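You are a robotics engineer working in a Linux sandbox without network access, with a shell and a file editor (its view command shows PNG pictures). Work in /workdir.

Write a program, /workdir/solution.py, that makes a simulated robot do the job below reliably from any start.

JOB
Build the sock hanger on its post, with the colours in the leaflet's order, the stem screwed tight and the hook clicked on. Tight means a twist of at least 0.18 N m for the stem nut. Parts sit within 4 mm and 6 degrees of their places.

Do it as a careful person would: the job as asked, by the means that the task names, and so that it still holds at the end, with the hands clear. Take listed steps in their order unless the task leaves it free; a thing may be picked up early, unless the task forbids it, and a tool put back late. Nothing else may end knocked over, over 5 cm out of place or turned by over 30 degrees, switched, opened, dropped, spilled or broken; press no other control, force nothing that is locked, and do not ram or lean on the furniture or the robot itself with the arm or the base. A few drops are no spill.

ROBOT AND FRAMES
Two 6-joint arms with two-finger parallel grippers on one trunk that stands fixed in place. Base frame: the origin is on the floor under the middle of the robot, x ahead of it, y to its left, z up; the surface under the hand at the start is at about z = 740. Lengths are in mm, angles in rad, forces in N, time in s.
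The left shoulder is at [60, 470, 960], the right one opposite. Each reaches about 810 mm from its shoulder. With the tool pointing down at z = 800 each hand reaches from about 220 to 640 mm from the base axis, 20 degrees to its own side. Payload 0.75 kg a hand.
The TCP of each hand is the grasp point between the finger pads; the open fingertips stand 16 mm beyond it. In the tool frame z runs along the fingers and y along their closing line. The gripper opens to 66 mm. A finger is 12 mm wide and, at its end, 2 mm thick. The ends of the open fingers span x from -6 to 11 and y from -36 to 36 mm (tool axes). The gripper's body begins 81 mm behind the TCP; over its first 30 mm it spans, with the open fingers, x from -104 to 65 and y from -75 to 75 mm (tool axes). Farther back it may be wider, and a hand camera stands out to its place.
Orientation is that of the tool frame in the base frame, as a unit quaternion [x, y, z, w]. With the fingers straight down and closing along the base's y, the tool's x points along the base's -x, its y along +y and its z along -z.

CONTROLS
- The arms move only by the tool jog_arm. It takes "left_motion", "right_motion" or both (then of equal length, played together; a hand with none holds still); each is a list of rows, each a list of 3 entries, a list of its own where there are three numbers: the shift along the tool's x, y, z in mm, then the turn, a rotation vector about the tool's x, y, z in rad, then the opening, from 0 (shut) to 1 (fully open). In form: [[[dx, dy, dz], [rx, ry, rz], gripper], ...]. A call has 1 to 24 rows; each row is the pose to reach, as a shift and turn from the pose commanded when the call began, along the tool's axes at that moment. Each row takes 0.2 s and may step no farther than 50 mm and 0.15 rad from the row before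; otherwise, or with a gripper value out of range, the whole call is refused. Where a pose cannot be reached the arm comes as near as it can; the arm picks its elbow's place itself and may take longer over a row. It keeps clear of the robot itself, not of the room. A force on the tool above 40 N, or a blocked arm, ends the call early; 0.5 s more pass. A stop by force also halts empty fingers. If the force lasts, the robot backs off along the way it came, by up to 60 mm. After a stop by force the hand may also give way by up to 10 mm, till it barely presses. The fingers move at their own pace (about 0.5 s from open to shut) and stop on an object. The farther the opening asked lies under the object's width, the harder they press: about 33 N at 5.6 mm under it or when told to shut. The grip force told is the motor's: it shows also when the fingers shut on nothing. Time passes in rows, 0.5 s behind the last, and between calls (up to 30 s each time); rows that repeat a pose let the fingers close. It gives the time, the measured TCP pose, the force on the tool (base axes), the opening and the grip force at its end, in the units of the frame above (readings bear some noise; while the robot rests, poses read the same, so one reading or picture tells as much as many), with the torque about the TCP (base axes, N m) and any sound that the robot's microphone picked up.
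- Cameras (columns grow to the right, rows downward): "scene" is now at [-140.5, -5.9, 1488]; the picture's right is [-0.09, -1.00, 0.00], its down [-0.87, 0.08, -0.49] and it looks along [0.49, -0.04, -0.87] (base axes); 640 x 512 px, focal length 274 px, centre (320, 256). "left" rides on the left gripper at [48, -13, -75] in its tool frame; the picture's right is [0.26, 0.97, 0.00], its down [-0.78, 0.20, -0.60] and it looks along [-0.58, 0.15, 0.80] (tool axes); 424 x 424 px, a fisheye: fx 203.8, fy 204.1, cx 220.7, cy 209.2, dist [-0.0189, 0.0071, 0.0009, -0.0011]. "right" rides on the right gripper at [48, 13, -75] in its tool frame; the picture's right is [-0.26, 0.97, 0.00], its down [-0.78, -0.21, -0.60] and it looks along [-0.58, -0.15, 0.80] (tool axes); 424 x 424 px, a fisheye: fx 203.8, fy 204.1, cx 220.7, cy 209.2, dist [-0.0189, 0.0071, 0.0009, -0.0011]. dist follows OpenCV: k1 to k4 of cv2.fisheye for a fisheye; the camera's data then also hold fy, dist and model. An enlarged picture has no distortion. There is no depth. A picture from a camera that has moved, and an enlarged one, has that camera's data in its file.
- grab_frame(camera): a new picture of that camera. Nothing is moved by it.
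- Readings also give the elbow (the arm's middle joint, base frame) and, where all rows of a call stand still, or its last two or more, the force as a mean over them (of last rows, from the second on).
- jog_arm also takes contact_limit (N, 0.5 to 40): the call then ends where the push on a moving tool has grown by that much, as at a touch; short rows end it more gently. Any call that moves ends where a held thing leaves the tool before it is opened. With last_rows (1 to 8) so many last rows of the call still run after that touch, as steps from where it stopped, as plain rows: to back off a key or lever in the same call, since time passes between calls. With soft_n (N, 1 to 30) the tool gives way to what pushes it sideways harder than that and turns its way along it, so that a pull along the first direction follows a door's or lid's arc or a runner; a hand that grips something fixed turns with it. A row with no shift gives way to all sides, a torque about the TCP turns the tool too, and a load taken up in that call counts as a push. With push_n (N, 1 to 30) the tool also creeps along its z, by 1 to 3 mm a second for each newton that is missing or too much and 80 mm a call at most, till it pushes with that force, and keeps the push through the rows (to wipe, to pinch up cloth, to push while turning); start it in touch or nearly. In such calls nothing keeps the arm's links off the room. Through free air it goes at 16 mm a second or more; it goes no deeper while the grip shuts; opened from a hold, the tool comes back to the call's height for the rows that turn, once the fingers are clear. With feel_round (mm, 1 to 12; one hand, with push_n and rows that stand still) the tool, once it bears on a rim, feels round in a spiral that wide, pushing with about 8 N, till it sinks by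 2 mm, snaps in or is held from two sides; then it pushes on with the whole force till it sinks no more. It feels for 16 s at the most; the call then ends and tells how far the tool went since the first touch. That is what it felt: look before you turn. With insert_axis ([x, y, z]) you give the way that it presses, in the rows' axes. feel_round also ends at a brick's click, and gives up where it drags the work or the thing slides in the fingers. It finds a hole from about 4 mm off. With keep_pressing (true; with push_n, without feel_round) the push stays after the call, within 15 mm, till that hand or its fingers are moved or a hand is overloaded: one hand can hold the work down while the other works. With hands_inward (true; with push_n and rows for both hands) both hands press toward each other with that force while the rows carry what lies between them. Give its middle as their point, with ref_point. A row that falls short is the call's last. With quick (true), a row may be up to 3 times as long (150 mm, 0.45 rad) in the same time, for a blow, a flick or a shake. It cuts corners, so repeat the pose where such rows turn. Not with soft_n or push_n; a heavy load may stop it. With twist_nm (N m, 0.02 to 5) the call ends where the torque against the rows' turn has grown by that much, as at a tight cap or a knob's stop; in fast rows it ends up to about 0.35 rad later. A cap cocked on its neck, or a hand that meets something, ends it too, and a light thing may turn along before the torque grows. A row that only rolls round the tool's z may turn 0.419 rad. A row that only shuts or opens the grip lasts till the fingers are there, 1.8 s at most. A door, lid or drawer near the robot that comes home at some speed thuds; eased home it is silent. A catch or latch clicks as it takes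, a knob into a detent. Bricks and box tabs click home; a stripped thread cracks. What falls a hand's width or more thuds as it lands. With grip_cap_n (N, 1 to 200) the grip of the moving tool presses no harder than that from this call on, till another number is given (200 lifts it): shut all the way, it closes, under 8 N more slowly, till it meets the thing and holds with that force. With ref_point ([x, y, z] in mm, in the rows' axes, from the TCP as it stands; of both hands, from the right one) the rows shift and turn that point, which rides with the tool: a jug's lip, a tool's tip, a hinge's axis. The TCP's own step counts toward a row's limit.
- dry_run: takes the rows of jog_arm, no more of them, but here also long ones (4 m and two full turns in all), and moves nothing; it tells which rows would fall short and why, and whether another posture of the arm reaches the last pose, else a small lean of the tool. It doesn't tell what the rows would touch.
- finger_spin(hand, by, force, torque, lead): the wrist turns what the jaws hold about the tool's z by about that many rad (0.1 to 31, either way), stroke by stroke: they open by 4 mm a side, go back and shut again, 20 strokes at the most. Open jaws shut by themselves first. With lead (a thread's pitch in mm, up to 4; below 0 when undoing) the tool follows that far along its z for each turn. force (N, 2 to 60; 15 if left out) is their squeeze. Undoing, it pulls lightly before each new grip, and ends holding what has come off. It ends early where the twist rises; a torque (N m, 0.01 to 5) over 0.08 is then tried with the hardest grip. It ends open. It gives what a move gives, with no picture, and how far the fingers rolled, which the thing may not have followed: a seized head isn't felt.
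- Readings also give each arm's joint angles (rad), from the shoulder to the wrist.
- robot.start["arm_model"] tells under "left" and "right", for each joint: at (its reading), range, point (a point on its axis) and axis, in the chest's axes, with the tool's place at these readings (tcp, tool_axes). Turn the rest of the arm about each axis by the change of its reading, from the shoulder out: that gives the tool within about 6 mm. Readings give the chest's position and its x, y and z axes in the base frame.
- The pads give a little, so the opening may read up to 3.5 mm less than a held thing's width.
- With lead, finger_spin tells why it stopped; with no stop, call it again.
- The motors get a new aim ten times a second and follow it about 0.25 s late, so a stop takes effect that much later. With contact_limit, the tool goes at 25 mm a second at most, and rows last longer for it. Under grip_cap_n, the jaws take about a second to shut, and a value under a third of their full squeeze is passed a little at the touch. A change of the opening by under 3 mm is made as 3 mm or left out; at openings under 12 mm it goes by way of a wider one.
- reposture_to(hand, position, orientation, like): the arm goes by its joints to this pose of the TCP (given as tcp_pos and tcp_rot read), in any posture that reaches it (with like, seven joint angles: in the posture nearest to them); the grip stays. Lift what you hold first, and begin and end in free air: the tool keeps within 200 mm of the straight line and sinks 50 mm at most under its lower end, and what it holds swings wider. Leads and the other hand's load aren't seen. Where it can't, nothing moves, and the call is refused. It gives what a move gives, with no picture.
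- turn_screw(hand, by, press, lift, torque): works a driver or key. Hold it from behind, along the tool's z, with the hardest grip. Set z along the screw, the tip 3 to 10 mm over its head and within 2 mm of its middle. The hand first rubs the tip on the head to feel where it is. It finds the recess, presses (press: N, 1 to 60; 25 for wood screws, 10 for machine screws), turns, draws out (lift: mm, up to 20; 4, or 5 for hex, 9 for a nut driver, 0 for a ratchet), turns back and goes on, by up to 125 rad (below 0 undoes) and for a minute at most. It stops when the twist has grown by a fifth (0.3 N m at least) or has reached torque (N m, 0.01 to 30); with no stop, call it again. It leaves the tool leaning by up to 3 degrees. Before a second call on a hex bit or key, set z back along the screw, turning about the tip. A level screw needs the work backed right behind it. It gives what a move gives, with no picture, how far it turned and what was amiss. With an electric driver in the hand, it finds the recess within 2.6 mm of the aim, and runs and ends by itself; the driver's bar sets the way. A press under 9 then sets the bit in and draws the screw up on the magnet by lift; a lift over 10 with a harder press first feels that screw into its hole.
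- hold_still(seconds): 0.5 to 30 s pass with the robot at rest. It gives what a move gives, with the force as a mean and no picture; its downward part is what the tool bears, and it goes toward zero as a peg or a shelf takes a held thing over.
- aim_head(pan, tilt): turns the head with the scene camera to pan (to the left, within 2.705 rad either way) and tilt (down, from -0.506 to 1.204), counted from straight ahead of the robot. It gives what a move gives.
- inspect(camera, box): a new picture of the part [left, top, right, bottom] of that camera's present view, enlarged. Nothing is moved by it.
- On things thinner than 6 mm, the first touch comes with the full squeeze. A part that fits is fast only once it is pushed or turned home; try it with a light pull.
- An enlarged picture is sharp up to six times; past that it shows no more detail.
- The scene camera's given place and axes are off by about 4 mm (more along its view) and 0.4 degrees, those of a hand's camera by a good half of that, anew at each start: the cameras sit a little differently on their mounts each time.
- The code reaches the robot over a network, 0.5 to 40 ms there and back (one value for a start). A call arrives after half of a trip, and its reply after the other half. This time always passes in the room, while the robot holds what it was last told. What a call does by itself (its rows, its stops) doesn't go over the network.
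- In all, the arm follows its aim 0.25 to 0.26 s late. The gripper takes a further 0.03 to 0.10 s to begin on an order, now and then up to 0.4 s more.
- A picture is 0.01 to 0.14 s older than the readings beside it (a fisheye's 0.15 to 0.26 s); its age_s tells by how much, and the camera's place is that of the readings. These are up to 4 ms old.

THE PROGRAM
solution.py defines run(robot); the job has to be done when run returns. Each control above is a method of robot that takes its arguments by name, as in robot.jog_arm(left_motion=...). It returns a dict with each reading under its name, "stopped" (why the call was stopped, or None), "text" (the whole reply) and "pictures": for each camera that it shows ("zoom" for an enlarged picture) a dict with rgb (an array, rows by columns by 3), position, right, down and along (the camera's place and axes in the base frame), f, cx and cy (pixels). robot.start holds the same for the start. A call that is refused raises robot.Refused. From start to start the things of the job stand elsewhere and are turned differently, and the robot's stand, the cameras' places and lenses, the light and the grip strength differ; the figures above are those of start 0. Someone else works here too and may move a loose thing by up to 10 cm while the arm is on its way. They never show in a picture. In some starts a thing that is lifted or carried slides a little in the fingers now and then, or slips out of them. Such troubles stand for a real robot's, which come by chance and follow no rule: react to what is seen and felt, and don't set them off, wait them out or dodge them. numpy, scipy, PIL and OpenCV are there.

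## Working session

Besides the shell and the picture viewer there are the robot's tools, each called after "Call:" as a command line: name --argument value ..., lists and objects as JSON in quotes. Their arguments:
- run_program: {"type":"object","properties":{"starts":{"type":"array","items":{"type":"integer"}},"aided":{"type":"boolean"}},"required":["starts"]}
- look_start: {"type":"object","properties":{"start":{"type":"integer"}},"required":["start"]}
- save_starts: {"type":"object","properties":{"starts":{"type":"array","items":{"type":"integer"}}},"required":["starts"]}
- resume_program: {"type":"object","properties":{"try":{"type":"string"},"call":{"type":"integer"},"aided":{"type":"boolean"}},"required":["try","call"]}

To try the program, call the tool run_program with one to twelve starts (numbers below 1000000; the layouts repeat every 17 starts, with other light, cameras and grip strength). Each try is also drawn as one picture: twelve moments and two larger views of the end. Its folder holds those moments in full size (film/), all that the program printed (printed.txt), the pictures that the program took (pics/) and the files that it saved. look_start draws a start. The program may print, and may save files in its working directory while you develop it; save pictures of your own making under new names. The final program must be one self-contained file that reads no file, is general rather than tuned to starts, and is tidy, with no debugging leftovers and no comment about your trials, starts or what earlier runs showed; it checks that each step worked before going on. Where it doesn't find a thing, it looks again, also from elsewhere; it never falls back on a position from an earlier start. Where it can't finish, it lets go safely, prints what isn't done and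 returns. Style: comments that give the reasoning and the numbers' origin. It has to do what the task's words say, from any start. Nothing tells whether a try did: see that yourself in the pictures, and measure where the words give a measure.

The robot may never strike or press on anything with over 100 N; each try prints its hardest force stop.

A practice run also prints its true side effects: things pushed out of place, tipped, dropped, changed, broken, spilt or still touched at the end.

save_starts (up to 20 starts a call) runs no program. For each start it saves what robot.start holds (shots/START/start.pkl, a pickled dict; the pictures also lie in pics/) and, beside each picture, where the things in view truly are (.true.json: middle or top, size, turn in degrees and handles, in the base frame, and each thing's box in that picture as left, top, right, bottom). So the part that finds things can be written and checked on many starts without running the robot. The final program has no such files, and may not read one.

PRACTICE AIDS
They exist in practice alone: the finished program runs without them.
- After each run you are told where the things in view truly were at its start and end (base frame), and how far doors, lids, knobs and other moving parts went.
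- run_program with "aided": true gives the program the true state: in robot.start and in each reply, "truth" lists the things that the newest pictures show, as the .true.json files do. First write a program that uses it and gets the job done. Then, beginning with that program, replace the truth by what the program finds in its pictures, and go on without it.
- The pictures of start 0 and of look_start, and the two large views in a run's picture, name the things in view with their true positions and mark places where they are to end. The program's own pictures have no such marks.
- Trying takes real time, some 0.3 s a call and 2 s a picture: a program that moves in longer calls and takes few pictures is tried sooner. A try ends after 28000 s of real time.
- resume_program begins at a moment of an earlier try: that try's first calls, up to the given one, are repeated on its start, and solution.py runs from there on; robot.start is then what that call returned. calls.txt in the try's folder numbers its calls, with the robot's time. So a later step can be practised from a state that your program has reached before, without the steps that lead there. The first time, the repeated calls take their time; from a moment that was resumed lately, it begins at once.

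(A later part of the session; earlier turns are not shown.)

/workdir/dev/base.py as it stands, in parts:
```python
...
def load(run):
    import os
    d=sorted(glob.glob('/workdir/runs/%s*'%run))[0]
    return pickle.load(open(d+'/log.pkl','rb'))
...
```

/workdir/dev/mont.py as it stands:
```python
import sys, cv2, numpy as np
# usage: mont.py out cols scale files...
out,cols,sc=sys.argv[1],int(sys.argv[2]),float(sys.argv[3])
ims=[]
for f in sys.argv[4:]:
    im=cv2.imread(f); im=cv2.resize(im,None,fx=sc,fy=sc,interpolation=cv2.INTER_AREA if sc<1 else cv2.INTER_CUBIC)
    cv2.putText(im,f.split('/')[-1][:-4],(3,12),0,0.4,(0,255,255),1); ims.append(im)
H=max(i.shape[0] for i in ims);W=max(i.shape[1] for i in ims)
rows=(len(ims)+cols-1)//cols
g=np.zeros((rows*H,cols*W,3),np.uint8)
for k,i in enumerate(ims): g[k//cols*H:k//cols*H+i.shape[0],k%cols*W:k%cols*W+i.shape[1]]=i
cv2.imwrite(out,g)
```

```bash
cd /workdir; export OMP_NUM_THREADS=1 OPENBLAS_NUM_THREADS=1; awk '$1>1040 && $1<1150' runs/044_start382/say.txt | cut -c1-190; cat dev/base.py; python3 - <<'E'
import pickle
L=pickle.load(open('/workdir/runs/044_start382/log.pkl','rb'))
E=[e for e in L if e['tag']=='measure']
print([ (i,e['name'][:2],int(e['held'])) for i,e in enumerate(E)][::2])
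E
```

```text
1044 measure2 [0.66 0.77 0.62 0.59] [256 120  67  80] tool [ 0.37  1.31 -0.22] mm [0.03 0.08 0.26] deg part [ 0.47  0.65 -0.11] mm [ 0.31 -0.21  0.03] deg
1050   corner [ 2.73  3.99 -3.33] mm [0. 0. 0.] deg
1051   corner [-1.07 -0.15 -4.96] mm [0. 0. 0.] deg
1055   corner [-1.66 -0.6  -7.83] mm [0. 0. 0.] deg
1056   corner [ -1.6   -0.44 -10.9 ] mm [0. 0. 0.] deg
1056   deep [ 1.76  0.56 11.03] mm [ 0.43 -0.24 -0.13] deg
1057 measure [0.65 0.66 0.   0.53] [99 38  0 45] tool [1.23 3.54 2.01] mm [ 2.99 -1.7   1.08] deg part [-1.17 -2.4   2.8 ] mm [-1.51 -3.3  -0.33] deg
1066 measure [0.71 0.75 0.53 0.5 ] [118 118  49  45] tool [-3.43 -5.17  1.19] mm [-0.43 -0.91 -1.17] deg part [-0.17 -1.19 -2.81] mm [-1.19 -2.25 -0.61] deg
1066   seated pink peg arm True [1.08 0.32 5.83] mm [ 2.45  0.72 -0.61] deg
1076 watch 285 35
1082 measure [0.76 0.78 0.   0.5 ] [104 127   0  51] tool [ 0.57  1.62 -0.54] mm [-0.09 -0.35  0.4 ] deg part [0.11 0.28 2.2 ] mm [1.17 0.03 1.19] deg
1092 measure [0.73 0.78 0.   0.5 ] [102 119   0  51] tool [ 2.93  3.91 -3.38] mm [ 0.95 -1.54  0.03] deg part [ 0.33  0.22 -5.46] mm [-0.62  0.15  0.42] deg
1092   seated pink peg arm True [0.41 0.36 2.56] mm [1.92 1.01 0.99] deg
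1102 watch 285 45
1107 measure [0.73 0.76 0.   0.5 ] [101 106   0  57] tool [ 3.33  2.51 -3.02] mm [ 1.02 -0.79  0.28] deg part [-0.08  0.21 -1.04] mm [ 0.22  0.64 -0.95] deg
1119 measure [0.73 0.76 0.   0.5 ] [104 113   0  56] tool [ 1.42  0.48 -2.21] mm [ 0.53 -0.46  0.2 ] deg part [0.05 0.21 0.19] mm [0.21 0.02 0.19] deg
1119   seated pink peg arm True [0.13 0.07 1.71] mm [1.15 0.85 0.22] deg
1128 watch 285 45
1134 measure [0.72 0.77 0.   0.52] [100 111   0  56] tool [ 3.3   2.76 -3.44] mm [ 1.01 -0.84  0.29] deg part [-0.13  0.15  0.19] mm [-0.19 -0.14 -0.18] deg
1147 measure [0.73 0.77 0.   0.52] [105 114   0  57] tool [ 1.44  0.94 -1.65] mm [ 0.52 -0.53  0.06] deg part [0.   0.19 0.16] mm [ 0.17 -0.02  0.05] deg
1147   seated pink peg arm True [-0.02 -0.26  2.06] mm [1.28 0.95 0.08] deg
1147 TROUBLE the pink peg arm is not all the way down 
import glob, pickle, json, sys, time
for _f in sorted(glob.glob('/workdir/src/[a-y]_*.py')): exec(compile(open(_f).read(),_f,'exec'))
np.set_printoptions(precision=2, suppress=True, linewidth=200)
def draw(view, items, hiders=(), sc=1):
    im=view.rgb.astype(np.uint8)[:,:,::-1].copy()
    if sc!=1: im=cv2.resize(im,None,fx=sc,fy=sc,interpolation=cv2.INTER_CUBIC)
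    for shape,T in items:
        t=Trace(shape,T,view,hiders)
        for (u,v),k in zip((t.uv+0.5)*sc-0.5,t.kind):
            cv2.circle(im,(int(u*16),int(v*16)),12,[(255,0,0),(0,0,255),(0,255,0)][k],-1,cv2.LINE_AA,4)
    return im
def sheet(ims,cols,out='/workdir/pics/m.png',sc=1):
    ims=[cv2.resize(i,None,fx=sc,fy=sc,interpolation=cv2.INTER_AREA) for i in ims] if sc!=1 else ims
    H=max(i.shape[0] for i in ims);W=max(i.shape[1] for i in ims); rows=(len(ims)+cols-1)//cols
    g=np.zeros((rows*H,cols*W,3),np.uint8)
    for k,i in enumerate(ims): g[k//cols*H:k//cols*H+i.shape[0],k%cols*W:k%cols*W+i.shape[1]]=i
    cv2.imwrite(out,g)
def label(im,t):
    cv2.putText(im,t,(3,16),0,0.55,(0,0,0),3); cv2.putText(im,t,(3,16),0,0.55,(0,255,255),1); return im
def reading(r,h): return pose(Rotation.from_quat(r[h+'_tcp_rot']).as_matrix(), r[h+'_tcp_pos'])
def fmt(d): return '%s mm %s deg'%(np.round(d[:3],2),np.round(d[3:]/DEG,2))
def measure(make, x0, data, iters=4, sigma=1.5, hiders=None):
    """data: list of [views, T]; shape parameters x and poses are fitted together"""
    x=np.array(x0,float)
    for it in range(iters):
        S=make(x); A=np.eye(len(x))*1e-2; b=np.zeros(len(x))
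        for n,d in enumerate(data):
            hd=hiders[n] if hiders else ()
            f=refine(S,d[1],d[0],d[1],d[2] if len(d)>2 else spread(10,10),hd,sigmas=(4,2,sigma)); d[1]=f.T
            Js=[];Gs=[];es=[];ws=[]
            for v in d[0]:
                t=Trace(S,f.T,v,hd)
                if len(t.P)<5: continue
                t.search(10); off,sure,J=t.residuals(f.T,sigma*(2 if it<iters-2 else 1))
                G=np.zeros((len(off),len(x)))
                for k in range(len(x)):
                    y=x.copy(); y[k]+=0.01
                    P2=make(y).edges(apply(inv(f.T),v.camera[:3,3]))[0] if False else CACHE(make,y).edges(apply(inv(f.T),v.camera[:3,3]))[0]
                    from scipy.spatial import cKDTree
                    dd,ii=cKDTree(P2).query(t.P); dP=(P2[ii]-t.P)/0.01; dP[dd>0.05]=0
                    G[:,k]=((dP@f.T[:3,:3].T)*J[:,:3]).sum(1)
                Js.append(J);Gs.append(G);es.append(off);ws.append(sure)
            J=np.vstack(Js);G=np.vstack(Gs);e=np.concatenate(es);w=np.concatenate(ws)[:,None]
            Hp=np.linalg.inv(J.T@(J*w)+np.linalg.inv(d[2] if len(d)>2 else spread(10,10)))
            A+=G.T@(G*w)-G.T@(J*w)@Hp@J.T@(G*w); b+=G.T@(w[:,0]*e)-G.T@(J*w)@Hp@J.T@(w[:,0]*e)
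        x+=np.linalg.solve(A,b)
    print('x',x,'sd',np.sqrt(np.diag(np.linalg.inv(A))))
    return x
_c={}
def CACHE(make,y):
    k=(id(make),tuple(y))
    if k not in _c: _c[k]=make(y)
    return _c[k]
def unpack(d):
    v=View.__new__(View); v.__dict__.update(d); v.rgb=d['rgb'].astype(np.float32); v.smooth=cv2.GaussianBlur(v.rgb,(0,0),0.9); v._likeness={}; v.hiders=[(gripper_shape(round(w)),T) for w,T in d.get('own',[])]; return v
def load(run):
    import os
    d=sorted(glob.glob('/workdir/runs/%s*'%run))[0]
    return pickle.load(open(d+'/log.pkl','rb'))
def scatter(series,W=420,H=330,title=''):
    im=np.full((H,W,3),255,np.uint8); A=np.vstack([np.c_[x,y] for x,y,c in series if len(x)]); lo,hi=A.min(0),A.max(0); lo,hi=lo-(hi-lo)*.05-1e-6,hi+(hi-lo)*.05+1e-6
    P=lambda x,y:(int((x-lo[0])/(hi[0]-lo[0])*W),int(H-(y-lo[1])/(hi[1]-lo[1])*H))
    for k in(0,1):
        st=10**np.floor(np.log10((hi[k]-lo[k])/3)); st*=5 if (hi[k]-lo[k])/st>20 else 2 if (hi[k]-lo[k])/st>10 else 1
        for t in np.arange(np.ceil(lo[k]/st),hi[k]/st)*st:
            a,b=(P(t,lo[1]),P(t,hi[1])) if k==0 else (P(lo[0],t),P(hi[0],t))
            cv2.line(im,a,b,(120,)*3 if abs(t)<1e-9 else (220,)*3); cv2.putText(im,'%g'%t,(a[0]+1,a[1]-2),0,.38,(0,0,0))
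    for x,y,c in series:
        for a,b in zip(x,y): cv2.circle(im,P(a,b),3,c,-1)
    cv2.putText(im,title,(40,14),0,.5,(0,0,0)); cv2.rectangle(im,(0,0),(W-1,H-1),(0,0,0)); return im

def note(*a,**k): pass
def pack(v): return None
def say(*a): pass
[(0, 'bl', 1), (2, 'bl', 1), (4, 'bl', 1), (6, 'bl', 1), (8, 'bl', 0), (10, 'bl', 1), (12, 'bl', 1), (14, 'bl', 1), (16, 'bl', 1), (18, 'bl', 0), (20, 'gr', 1), (22, 'gr', 1), (24, 'gr', 1), (26, 'gr', 1), (28, 'gr', 1), (30, 'gr', 1), (32, 'gr', 1), (34, 'gr', 1), (36, 'gr', 0), (38, 'gr', 0), (40, 'gr', 0), (42, 'gr', 0), (44, 'gr', 0), (46, 'gr', 0), (48, 'gr', 0), (50, 'gr', 0), (52, 'gr', 0), (54, 'gr', 0), (56, 'gr', 1), (58, 'gr', 1), (60, 'gr', 1), (62, 'gr', 1), (64, 'gr', 0), (66, 'ye', 1), (68, 'ye', 1), (70, 'ye', 1), (72, 'ye', 1), (74, 'ye', 0), (76, 'ye', 1), (78, 'ye', 1), (80, 'ye', 1), (82, 'ye', 1), (84, 'ye', 0), (86, 'pi', 1), (88, 'pi', 1), (90, 'pi', 1), (92, 'pi', 1), (94, 'pi', 1), (96, 'pi', 1), (98, 'pi', 1), (100, 'pi', 1), (102, 'pi', 0), (104, 'pi', 1), (106, 'pi', 1), (108, 'pi', 1), (110, 'pi', 1), (112, 'pi', 1), (114, 'pi', 1), (116, 'pi', 1), (118, 'pi', 1), (120, 'pi', 0), (122, 'pi', 0), (124, 'pi', 0), (126, 'pi', 0), (128, 'pi', 0), (130, 'pi', 0), (132, 'pi', 0), (134, 'pi', 0), (136, 'pi', 0), (138, 'pi', 0), (140, 'pi', 0), (142, 'pi', 0), (144, 'pi', 0), (146, 'pi', 0), (148, 'pi', 0), (150, 'pi', 0), (152, 'pi', 0), (154, 'pi', 0), (156, 'pi', 0), (158, 'pi', 0), (160, 'pi', 0), (162, 'pi', 0), (164, 'pi', 0), (166, 'pi', 0), (168, 'pi', 0), (170, 'pi', 0), (172, 'pi', 0), (174, 'pi', 0), (176, 'pi', 0), (178, 'pi', 0), (180, 'pi', 0), (182, 'pi', 0), (184, 'pi', 0), (186, 'pi', 0), (188, 'pi', 0), (190, 'pi', 0), (192, 'pi', 0), (194, 'pi', 0), (196, 'pi', 0), (198, 'pi', 0), (200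, 'pi', 0), (202, 'pi', 0)]
```

```bash
cd /workdir; export OMP_NUM_THREADS=1 OPENBLAS_NUM_THREADS=1; python3 dev/showm.py 044_start382 118,119,120,121,128,129 0.75 3
```

```text
204
```

View /workdir/pics/m.png

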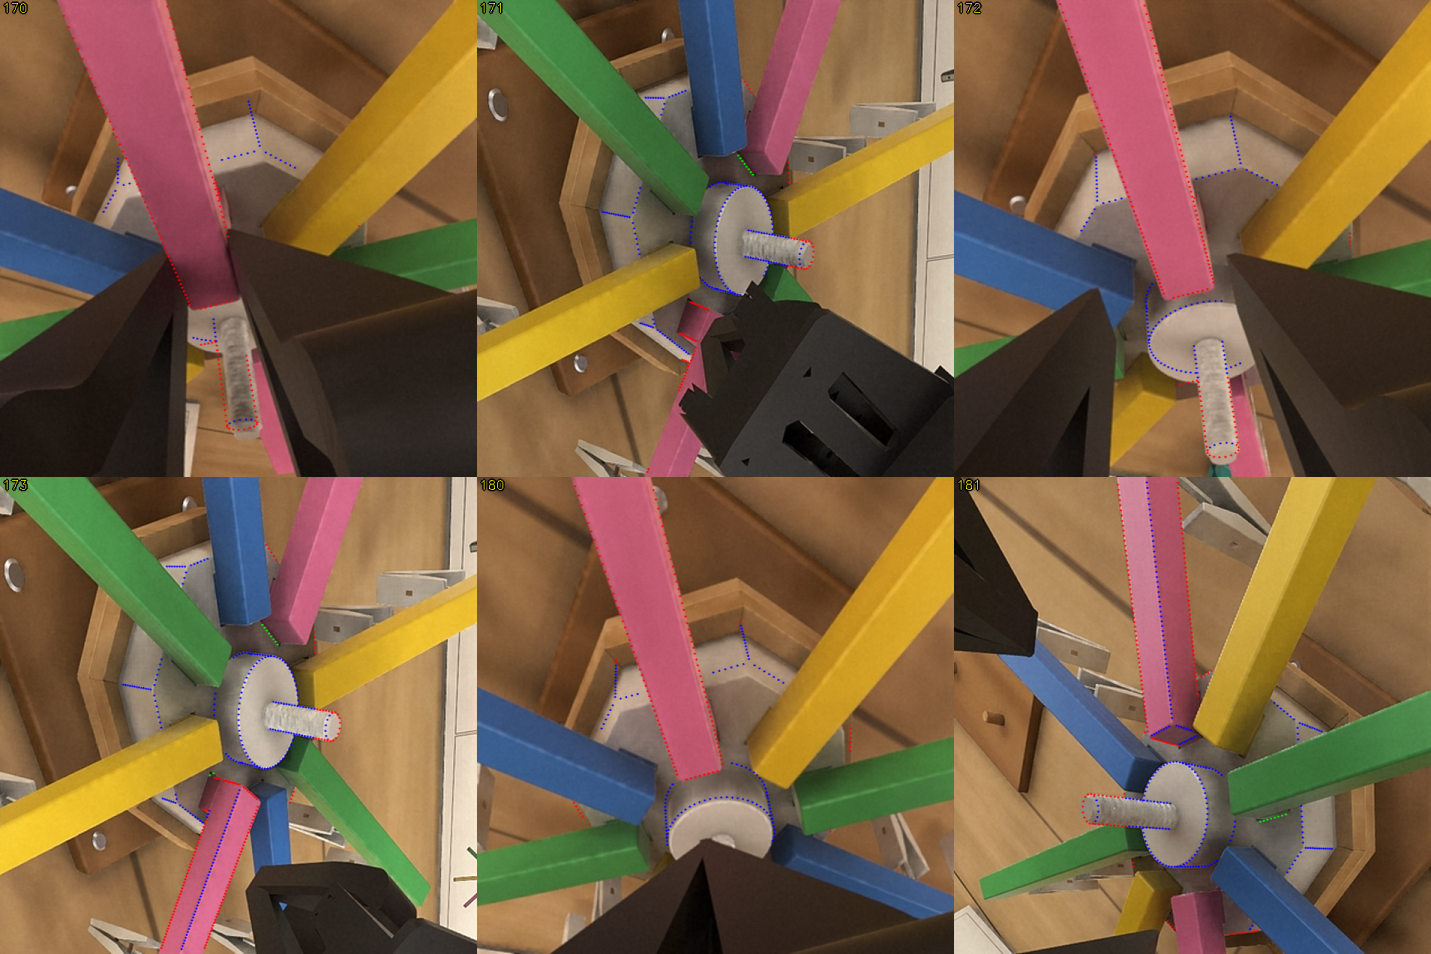

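```bash
cd /workdir; P=runs/043_start385/pics; python3 dev/mont.py pics/m.png 4 0.95 $P/{408,416,430,448,421,429,436,447,452,457,453,458}_zoom.png; sed -n '396,399p;413,414p' runs/043_start385/calls.txt | cut -c1-200
```

```text
396 594.0 s jog_arm
397 596.0 s jog_arm
398 599.3 s jog_arm
399 600.3 s jog_arm
413 626.9 s jog_arm
414 631.0 s jog_arm
```

View /workdir/pics/m.png

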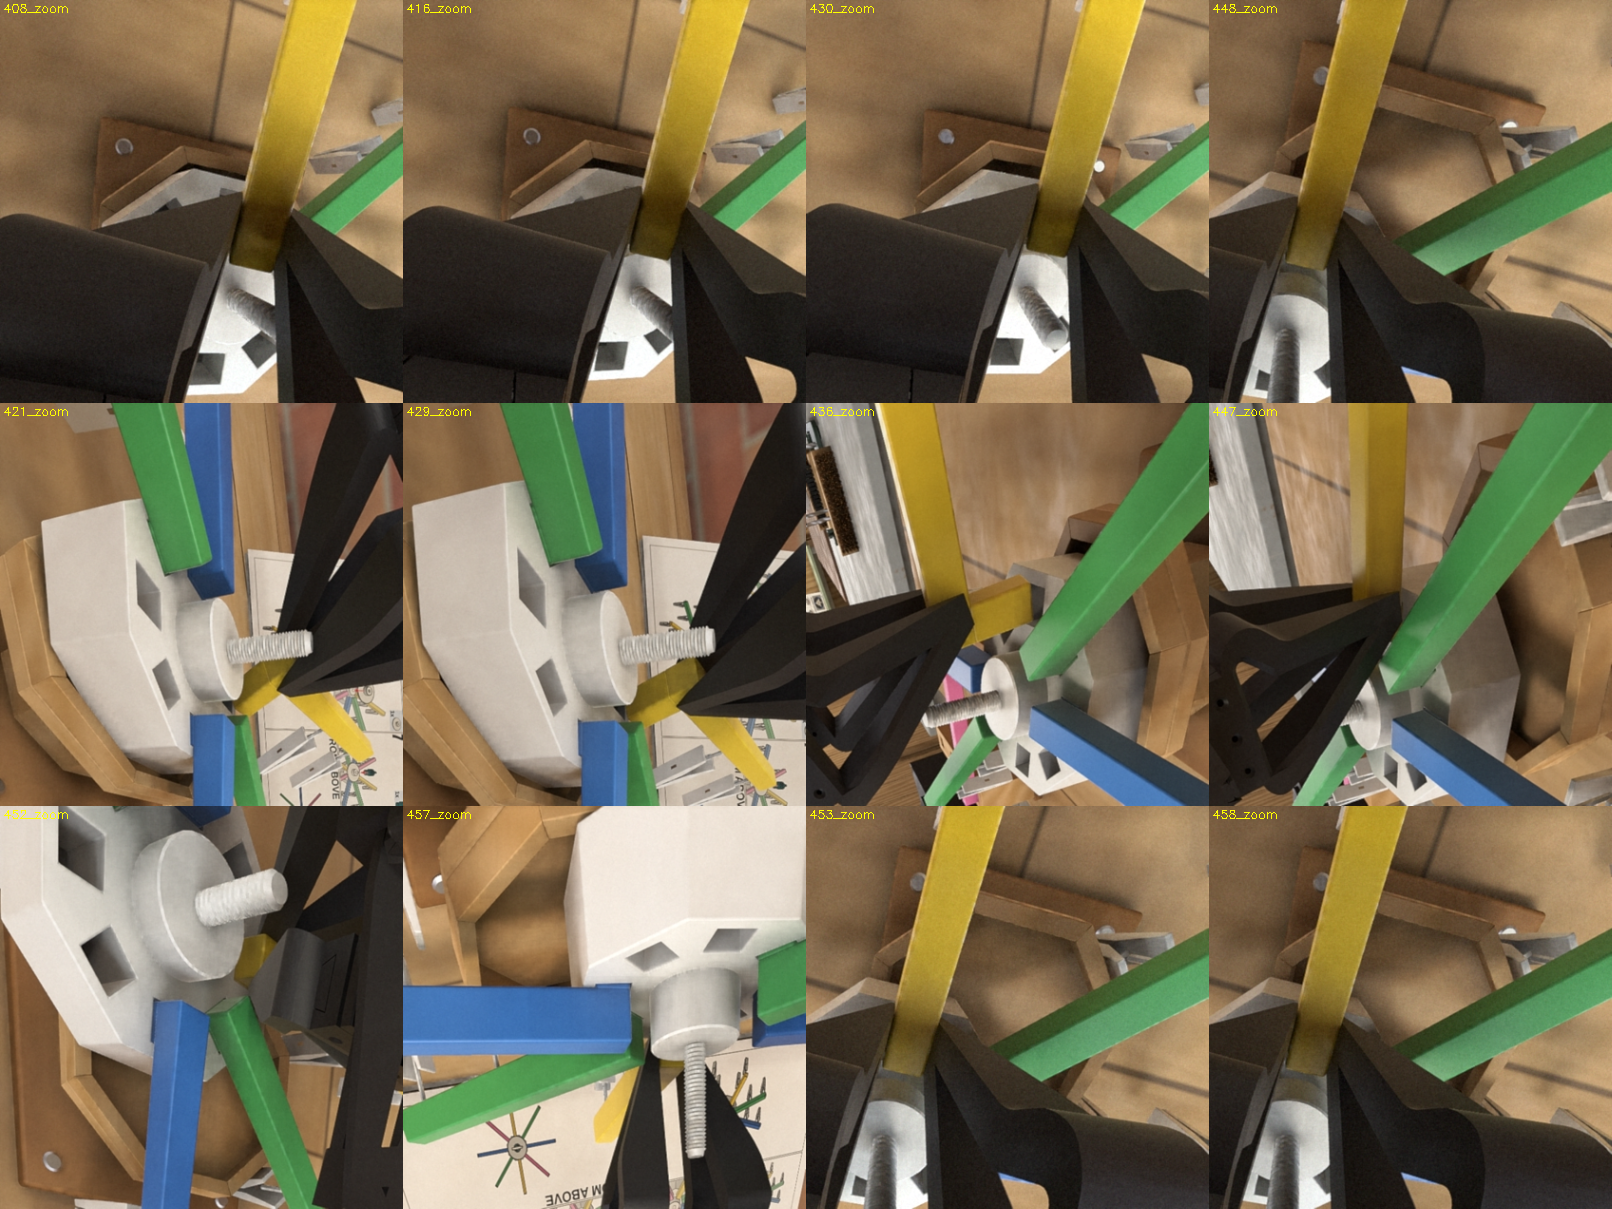

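```bash
cd /workdir; P=runs/043_start385/pics; ls $P | grep png | sed 's/_zoom.png//' | sort -n | awk '$1>150 && $1<390' | tr '\n' ' '; echo; awk '$2>255 && $2<530' runs/043_start385/calls.txt | awk '{printf "%s:%d:%s ", $1,$2,substr($4,1,1)}'; python3 dev/mont.py pics/m.png 8 0.47 $(ls $P | grep png | sort -n | awk -F_ '$1>225 && $1<390' | tail -48 | sed "s|^|$P/|")
```

```text
152 164 165 170 171 175 178 185 187 198 199 207 208 214 221 222 226 237 238 243 244 249 250 254 257 263 265 276 277 285 286 294 304 305 311 312 316 319 326 328 336 339 354 355 363 364 369 379 380 386 387 
165:255:j 166:258:j 167:259:h 168:259:i 169:259:i 170:262:j 171:263:r 172:263:r 173:264:r 174:265:r 175:266:h 176:266:i 177:266:i 178:267:d 179:273:j 180:275:j 181:276:h 182:276:i 183:278:j 184:279:r 185:280:r 186:280:r 187:281:r 188:282:h 189:282:i 190:282:i 191:284:d 192:286:j 193:287:h 194:287:i 195:290:r 196:291:r 197:291:r 198:292:r 199:294:j 200:296:j 201:299:j 202:300:j 203:301:h 204:301:i 205:301:i 206:306:d 207:308:j 208:309:h 209:309:i 210:309:i 211:312:j 212:314:j 213:316:j 214:317:h 215:317:i 216:317:i 217:326:d 218:331:j 219:331:i 220:331:d 221:332:j 222:333:i 223:335:j 224:337:j 225:337:r 226:338:r 227:339:j 228:339:i 229:341:j 230:341:i 231:343:j 232:343:d 233:347:j 234:348:d 235:353:j 236:354:d 237:360:j 238:362:j 239:363:h 240:363:i 241:363:i 242:366:j 243:367:r 244:367:r 245:368:r 246:369:r 247:370:h 248:370:i 249:370:i 250:373:d 251:378:j 252:384:j 253:389:j 254:390:j 255:391:h 256:391:i 257:393:r 258:394:r 259:395:r 260:395:r 261:397:j 262:399:j 263:402:j 264:403:j 265:404:h 266:404:i 267:404:i 268:406:j 269:408:j 270:410:j 271:411:h 272:411:i 273:411:i 274:414:d 275:419:j 276:424:j 277:424:i 278:424:d 279:425:j 280:425:i 281:427:j 282:429:j 283:430:r 284:430:r 285:432:j 286:432:i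 287:434:j 288:434:i 289:435:j 290:436:d 291:440:j 292:440:d 293:444:j 294:444:d 295:448:j 296:448:i 297:448:d 298:450:j 299:450:i 300:451:j 301:453:j 302:454:r 303:455:r 304:456:j 305:457:j 306:459:j 307:460:d 308:462:j 309:464:d 310:469:j 311:472:j 312:473:h 313:473:i 314:473:i 315:476:j 316:476:r 317:477:r 318:478:r 319:479:r 320:480:h 321:480:i 322:480:i 323:481:d 324:487:j 325:489:j 326:490:h 327:490:i 328:492:r 329:493:r 330:494:r 331:494:r 332:496:j 333:498:j 334:501:j 335:503:j 336:504:h 337:504:i 338:504:i 339:507:j 340:509:j 341:511:j 342:512:h 343:512:i 344:512:i 345:521:d 346:526:j 347:526:i 348:526:d 349:527:j 350:527:i 
```

View /workdir/pics/m.png

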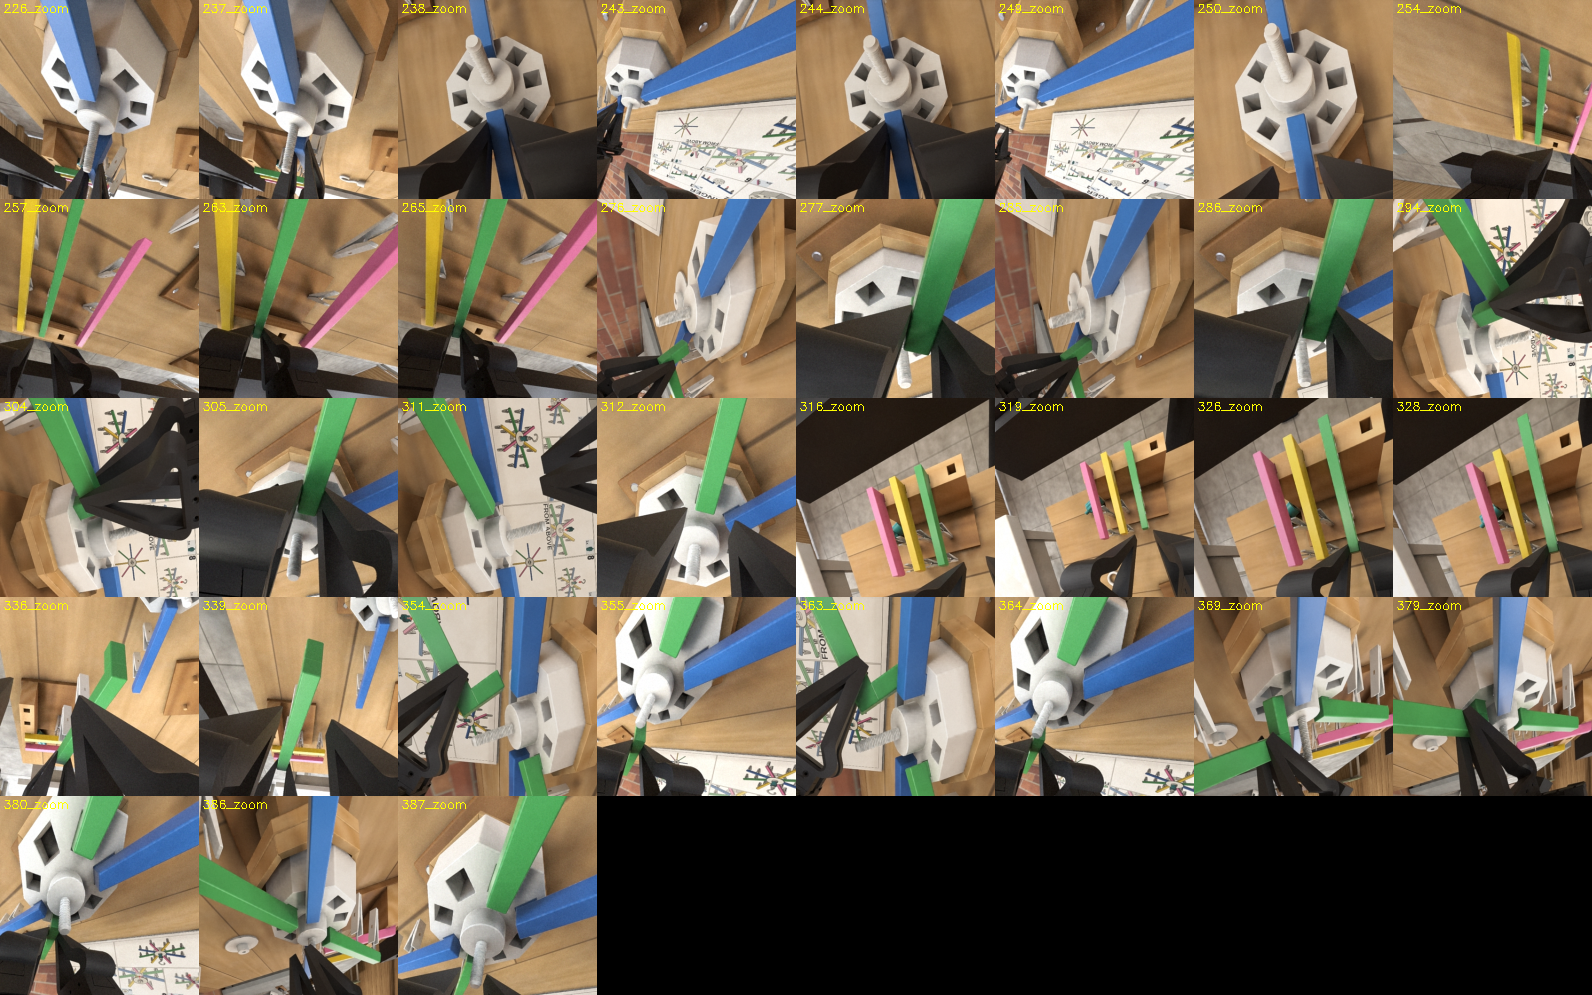

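```bash
cd /workdir; P=runs/043_start385/pics; python3 dev/mont.py pics/m.png 4 0.9 $P/{369,379,386,407,364,380,387,415}_zoom.png; awk '$1>400 && $1<530' runs/044_start385/say.txt | cut -c1-170 | tail -22
```

```text
 421 close left width 11.0 [-1.02 -0.58 -1.94] mm [ 0.12 -0.27  0.04] deg
 425 way 1 [1.51 1.52 2.2  2.2  2.35 2.36]
 428 watch 75 15
 435 measure [0.79 0.78 0.74 0.77] [128 120 256 251] tool [ 0.2  -0.1  -0.33] mm [ 0.06 -0.57  0.21] deg part [-0.49  0.9   1.36] mm [ 0.85 -0.38  0.47] deg
 442 measure [0.79 0.78 0.71 0.76] [118 123 228 178] tool [-0.2   0.1   0.36] mm [ 0.12 -0.04 -0.16] deg part [ 0.3   0.12 -0.54] mm [0.11 0.12 0.23] deg
 442 watch 15 15
 460 measure2 [0.78 0.75 0.75 0.6 ] [124 121 182 141] tool [-0.85 -0.61 -1.57] mm [-0.66  0.47  0.72] deg part [-0.3   0.07 -0.6 ] mm [-0.05  0.4   0.31] deg
 466   corner [ 1.82  4.22 -3.72] mm [0. 0. 0.] deg
 468   corner [ 0.    3.43 -3.39] mm [0. 0. 0.] deg
 472   corner [-0.75 -1.1  -5.89] mm [0. 0. 0.] deg
 474   corner [ -0.51  -0.99 -12.82] mm [0. 0. 0.] deg
 474   deep [-0.59 -0.99  9.06] mm [-0.62  0.57  0.32] deg
 474 measure [0.79 0.76 0.77 0.65] [107  71 266 148] tool [1.05 0.38 0.72] mm [ 0.74  0.36 -0.86] deg part [0.58 0.16 1.53] mm [-0.14 -1.6  -0.78] deg
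 481 measure [0.79 0.77 0.78 0.62] [119  75 257 159] tool [0.45 0.15 0.08] mm [-0.23 -0.2   0.12] deg part [ 0.21 -0.09 -9.  ] mm [1.8  0.6  0.19] deg
 481   seated green peg arm True [ 0.5  -0.07  0.25] mm [0.85 1.7  0.19] deg
 481 plan yellow peg arm left [3,9/+10o] 2.7 
 496 sight yellow peg arm 2 0.78 [ 1.86 -0.08 -0.3 ] mm [ 0.58 -1.42 -0.28] deg
 503 close left width 10.6 [-2.59 -1.22  0.72] mm [ 0.31 -0.45  0.35] deg
 505   rack 649 0.73 -0.15 [0.8, 0.5, -1.8]
 507 way 5 [1.87 2.15 2.67]
 520 watch 90 15
 526 measure [0.64 0.77 0.69 0.7 ] [ 82 128  54 233] tool [-0.66  0.36 -0.68] mm [0.52 0.12 0.6 ] deg part [-0.44  1.25  3.04] mm [-0.28  0.54 -0.66] deg
```

View /workdir/pics/m.png

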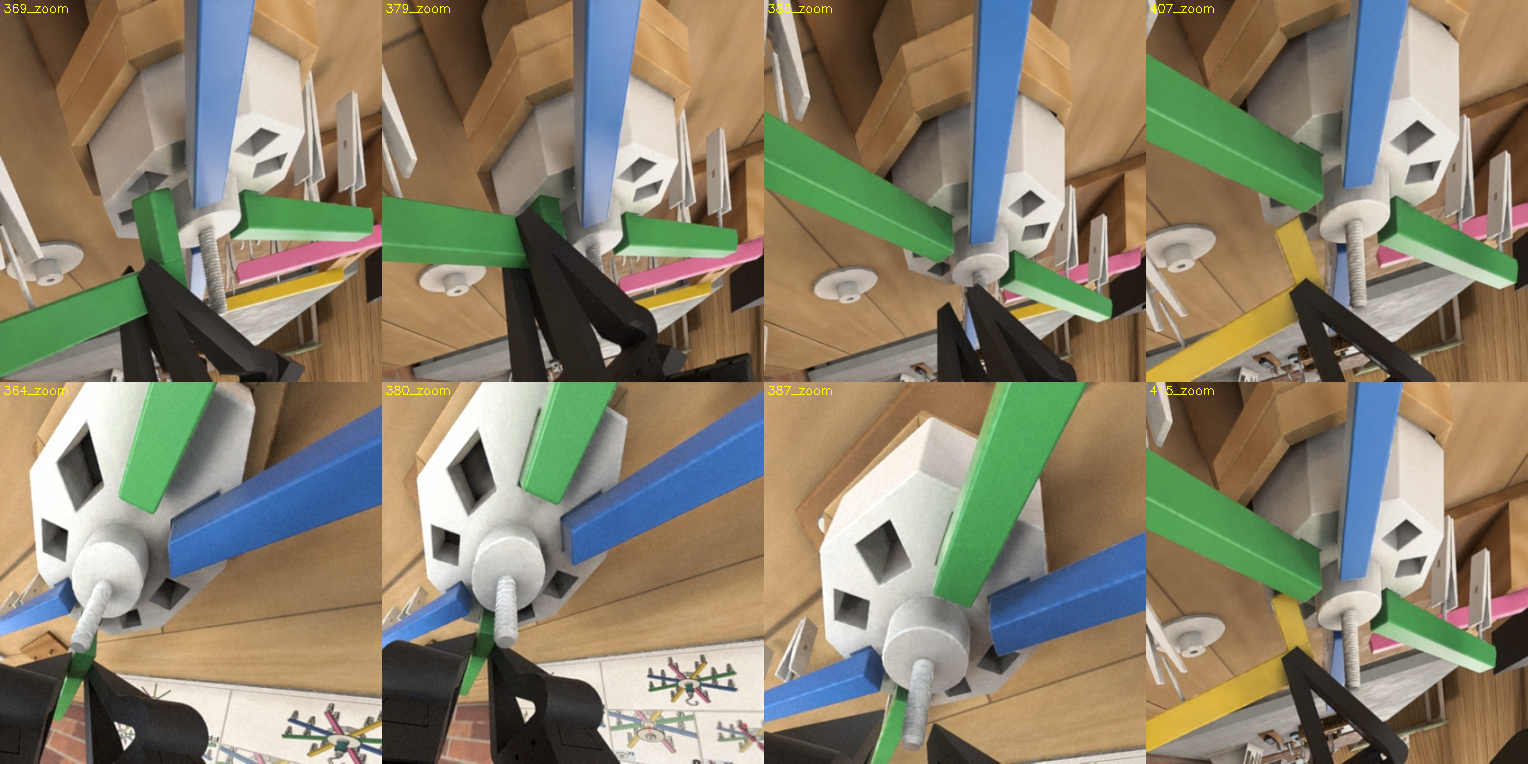

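```bash
cd /workdir; grep -v "# DEV" src/c_arm.py | sed -n '75,335p'; cat runs/043_start385/pics/380_zoom.json; grep -E "pass|WEDGED" runs/044_start385/say.txt
```

```text
# Their likely sizes:
ERROR_SIZES = np.r_[np.array([1.2, 1.2, 1.2, 2.5, 2.5, 2.5, 0.4, 0.4, 0.4]) * DEG, [0.7] * 3, [0.25 * DEG] * 3]
# How far a joint's command has to lead it (rad) to keep it sliding against its friction,
# backward and forward, as measured in free air. Each hand refines its own copy as it goes.
SLIDING_LEAD = np.array([[-0.003, -0.033, -0.014, -0.002, -0.004, -0.002],
                         [0.003, -0.003, 0.002, 0.002, 0.001, 0.002]])
LEAD_PLAY = np.array([0.003, 0.015, 0.01, 0.001, 0.004, 0.001])
STIFFNESS = np.array([80, 300, 260, 45, 45, 10])      # N m per rad that a joint trails its command


class Link:
    """The robot's calls, and the newest reply that had readings."""

    def __init__(self, robot):
        self.robot, self.reply = robot, robot.start
        self.heard = ""                       # the sounds picked up since this was last cleared

    def ask(self, name, **arguments):
        try:
            return getattr(self.robot, name)(**arguments)
        except self.robot.Refused as refusal:
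            raise Trouble(f"{name} was refused: {refusal}")

    def call(self, name, **arguments):
        self.reply = self.ask(name, **arguments)
        self.heard += str(self.reply.get("heard", ""))
        return self.reply

    def enlarge(self, camera, uv, margin, least):
        """An enlarged picture that holds these pixels of the camera, at least least pixels high."""
        size = np.array(self.robot.start["pictures"][camera]["rgb"].shape[1::-1], float)
        low, high = np.clip(uv.min(0) - margin, 0, size), np.clip(uv.max(0) + margin, 0, size)
        half = size / 2 * min(1.0, max(((high - low) / size).max(), least / size[1]))
        middle = np.clip((low + high) / 2, half, size - half)
        box = np.r_[middle - half, middle + half].round().astype(int).tolist()
        return View(self.ask("inspect", camera=camera, box=box)["pictures"]["zoom"])


class Hand:
    def __init__(self, link, name):
        self.link, self.name, self.side = link, name, 1 if name == "right" else -1
        self.errors = np.zeros(len(ERROR_SIZES))
        self.fix = np.eye(4)                  # what the cameras add to the error model at this place
        self.lead = SLIDING_LEAD.copy()
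        self.command = None                   # the commanded pose, while it is known
        self.opening = self.width
        self.load = self.grasp = None         # the thing in the fingers, and how it was taken
        self.posts = []                       # while it watches the other hand: (cost, pose) to do so from
        self.lens = link.reply["pictures"][name]
        self.mount = inv(self.reading) @ View(self.lens).camera
        self.seat = np.zeros(6)               # the camera's nudge on its mount, as the fingertips show it

    def told(self, key):
        return self.link.reply[f"{self.name}_{key}"]

    @property
    def width(self):
        return float(self.told("grip_width"))

    def shut_on(self, width):
        """Whether the fingers are shut on a thing this wide; the pads give by up to 3.5 mm."""
        return -4.0 < self.width - width < 1.5

    @property
    def reading(self):
        return pose(Rotation.from_quat(self.told("tcp_rot")).as_matrix(), self.told("tcp_pos"))

    @property
    def joints(self):
        """The joint readings, sharpened by the TCP reading, which has the finer digits."""
        q = np.delete(np.array(self.told("joint angles"), float), 2)
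        J = jacobian(self.side, q)[:3] / 0.1
        miss = (self.reading[:3, 3] - forward(self.side, q)[:3, 3]) / 0.1
        return q + np.linalg.solve(J.T @ J + np.eye(6) / 0.0006 ** 2, J.T @ miss)

    def leave(self):
        """Forget what holds only for the place where the hand has been."""
        self.fix, self.posts = np.eye(4), []

    def offsets(self, q, errors=None):
        errors = self.errors if errors is None else errors
        pitch = np.cumsum(q[..., [1, 2, 4]], -1) + [UPPER_BEND, 0, 0]
        return errors[:6] + (np.sin(pitch) * errors[6:9]) @ np.eye(6)[[1, 2, 4]]

    def pose_at(self, q):
        return self.fix @ forward(self.side, q + self.offsets(q))

    def joints_for(self, T):
        q = inverse(self.side, inv(self.fix) @ T)
        return q - self.offsets(q - self.offsets(q))

    def room(self, T):
        """By how much (rad) the joints stay inside their limits at T; below 0 it is out of reach."""
        q = self.joints_for(T)
        return np.minimum(joint_room(q), joint_room(q + self.offsets(q) * [0, 0, 1, 0, 0, 0]))

    @property
    def at(self):
        return self.pose_at(self.joints)

    @property
    def gripper(self):
        return gripper_shape(round(self.width)), self.at

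    def true_camera(self, q, given, errors):
        return (forward(self.side, q + self.offsets(q, errors)) @ inv(forward(self.side, q))
                @ given @ nudged(np.eye(4), self.seat + errors[9:]))

    @property
    def eye(self):
        """The camera's true pose in the tool frame."""
        return self.mount @ nudged(np.eye(4), self.seat + self.errors[9:])

    # -- pictures -----------------------------------------------------------

    def pixels(self, P):
        """Fisheye pixels of points given in the tool frame."""
        Q = apply(inv(self.eye), P)
        angle = np.arctan2(np.hypot(Q[:, 0], Q[:, 1]), Q[:, 2])
        angle = angle * (1 + self.lens["dist"][0] * angle ** 2 + self.lens["dist"][1] * angle ** 4)
        return unit(Q[:, :2]) * (self.lens["f"] * angle)[:, None] + [self.lens["cx"], self.lens["cy"]]

    def look(self, points, margin=12):
        """An enlarged picture round the points. Its camera is the true one, not the one given."""
        uv = self.pixels(apply(inv(self.at), np.atleast_2d(points)))
        view = self.link.enlarge(self.name, uv, margin, 75)
        view.given, view.joints = view.camera, self.joints
        view.camera = self.fix @ self.true_camera(view.joints, view.given, self.errors)
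        view.hiders = [self.gripper]
        return view

    # -- motion -------------------------------------------------------------

    def command_for(self, q):
        """The pose to command for these joint angles; a pose cannot ask for an elbow beyond straight."""
        return forward(self.side, np.maximum(q, [-9, -9, UPPER_BEND + 0.07, -9, -9, -9]))

    def aim(self, q):
        """Command these joint angles outright, which also tells the pose that rows count from."""
        self.command, T = None, self.command_for(q)
        self.link.call("reposture_to", hand=self.name, position=T[:3, 3].tolist(),
                       orientation=Rotation.from_matrix(T[:3, :3]).as_quat().tolist(),
                       like=list(self.told("joint angles")))
        self.command = T

    def commanded(self):
        """The commanded pose. No reading tells it, so after a stop it is set anew where the hand is."""
        if self.command is None:
            self.aim(self.joints + self.lead.mean(0))
        return self.command

    def rows(self, poses):
        """The motion argument that commands these poses (as the motors count), a row each."""
        rows, turn = [], np.zeros(3)
        for S in inv(self.commanded()) @ poses:
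            short_way = rotvec(S)                         # past half a turn it has to go on the long way round
            turn = min(short_way, short_way - 2 * np.pi * unit(short_way), key=lambda v: norm(v - turn))
            rows.append([S[:3, 3].tolist(), turn.tolist(), float(np.clip(self.opening / FULL_OPENING, 0, 1))])
        return {self.name + "_motion": rows}

    def barred(self, path):
        """Whether the robot would cut this path of joint angles short, to keep clear of itself."""
        marks = path[np.unique(np.linspace(0, len(path) - 1, 24).round().astype(int))]
        text = self.link.ask("dry_run", **self.rows(self.command_for(marks + self.lead.mean(0))))["text"]
        return "would meet" in text

    def send(self, poses, **options):
        """Command these poses, a row each. Returns why it stopped or was cut short, or None."""
        for start in range(0, len(poses), 24):
            chunk = poses[start:start + 24]
            reply = self.link.call("jog_arm", **self.rows(chunk), **options)
            short = "out of reach" in reply["text"]
            self.command = None if reply["stopped"] or short or "push_n" in options else chunk[-1]
            if reply["stopped"] or short and "would meet" in reply["text"]:
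                return reply["stopped"] or "it came too near the robot itself"
        return None

    def play(self, aims, **options):
        """Command these joint angles, with more rows put in where a step is too long for one."""
        poses, last = [], self.commanded()
        for T in self.command_for(aims):
            d = gap(last, T)
            n = int(max(norm(d[:3]) / 48, norm(d[3:]) / 0.145)) + 1
            poses += [nudged(last, d * (i + 1) / n) for i in range(n)]
            last = T
        return self.send(poses, **options)

    def leading(self, path):
        """The commands that take the joints along a path, each led by what its friction takes."""
        way = np.clip(np.diff(np.vstack([self.joints, path]), axis=0) / 0.0004, -1, 1)
        middle = self.lead.mean(0)
        return path + middle + way * (self.lead[1] - middle), way[-1]

    def follow(self, path, **options):
        """Move along a path of joint angles through free air, and learn from where it ends."""
        aims, way = self.leading(np.array(path))
        # Joints left under load creep on, so the command ends in the middle of their friction.
        stopped = self.play(np.vstack([aims, aims[-1], path[-1] + self.lead.mean(0)]), **options)
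        if stopped:
            raise Trouble(f"the {self.name} arm was stopped: {stopped}")
        miss = path[-1] - self.joints
        for j in np.nonzero((np.abs(way) == 1) & (np.abs(miss) < 0.02))[0]:
            self.lead[int(way[j] > 0), j] += 0.5 * np.clip(miss[j], -0.004, 0.004)
        self.lead = np.clip(self.lead, SLIDING_LEAD - LEAD_PLAY, SLIDING_LEAD + LEAD_PLAY)

    def line(self, target, pace=20.0, start=None):
        """Joint angles along the straight way to target, pace mm a row at most, eased at both ends."""
        start = self.at if start is None else start
        d = gap(start, target)
        shares = eased(max(norm(d[:3]) / pace, norm(d[3:]) / (0.004 * pace + 0.02)))
        return self.joints_for(np.array([nudged(start, d * s) for s in shares]))

    def swing(self, a, b, pace=40.0):
        """From joint angles a to b with every joint turning evenly: it keeps within reach and limits."""
        marks = forward(self.side, np.linspace(a, b, 7))
        steps = np.array([gap(A, B) for A, B in zip(marks, marks[1:])])
        rows = 6 * max(np.linalg.norm(steps[:, :3], axis=1).max() / pace,
                       np.linalg.norm(steps[:, 3:], axis=1).max() / (0.0035 * pace))
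        return a + np.outer(eased(rows), b - a)

    def settle(self, target, tolerance=0.7, tries=4):
        """Small moves until the TCP reads within tolerance of target. Returns what is left (mm)."""
        for _ in range(tries):
            d = gap(self.at, target)
            if norm(d[:3]) < tolerance and norm(d[3:]) < (0.3 + 0.5 * tolerance) * DEG:
                break
            self.aim(self.leading(self.joints_for(target)[None])[0][0])
        return norm(gap(self.at, target)[:3])

    def back_off(self, far):
        """Draw the fingers back along themselves, leaning them a little if the arm's reach asks for it."""
        T = self.at @ shift(z=-far)
        axis = unit(np.cross(shoulder(self.side) - T[:3, 3], T[:3, 2]))
        leaning = np.array([nudged(T, np.r_[0, 0, 0, axis * a * DEG]) for a in sorted(range(-15, 16), key=abs)])
        self.follow(self.line(leaning[np.minimum(self.room(leaning), 0).argmax()], 12))

    def pushing(self, q, force, point):
        """By how much the command leads the joint angles q when the tool pushes through a point."""
        wrench = np.r_[force, np.cross(point - self.pose_at(q)[:3, 3], force)]
        return jacobian(self.side, q).T @ wrench / 1000 / STIFFNESS

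    def bear(self, q, force, point):
        """With the tool blocked at the joint angles q, push with this force through a point.

        A command that merely lay beyond the work would also shove it sideways and twist it.
        """
        way, middle = np.sign(np.linalg.solve(jacobian(self.side, q), np.r_[force, 0, 0, 0])), self.lead.mean(0)
        return self.play(np.tile(q + middle + way * (self.lead[1] - middle) + self.pushing(q, force, point), (3, 1)))

    def relax(self):
        """Stop pressing: command the pose that the hand has."""
        self.play((self.joints + self.lead.mean(0))[None])

    def feel_down(self, far):
        """Push straight down with 6 N, and feel for a way in up to so far to the sides."""
        self.relax()
        self.send([self.commanded()] * 2, push_n=6, feel_round=far, insert_axis=(-self.commanded()[2, :3]).tolist())

    def grip(self, opening):
        self.opening = opening
        self.send([self.commanded()] * 3)
{"position": [454.1, 63.9, 894.5], "right": [0.5696, 0.8192, -0.0669], "down": [0.441, -0.2359, 0.866], "along": [0.6936, -0.5228, -0.4957], "f": 146.2, "cx": 110.3, "cy": 313.3, "age_s": 0.225} 407 pass left [3,9/+25t] 1.5
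```

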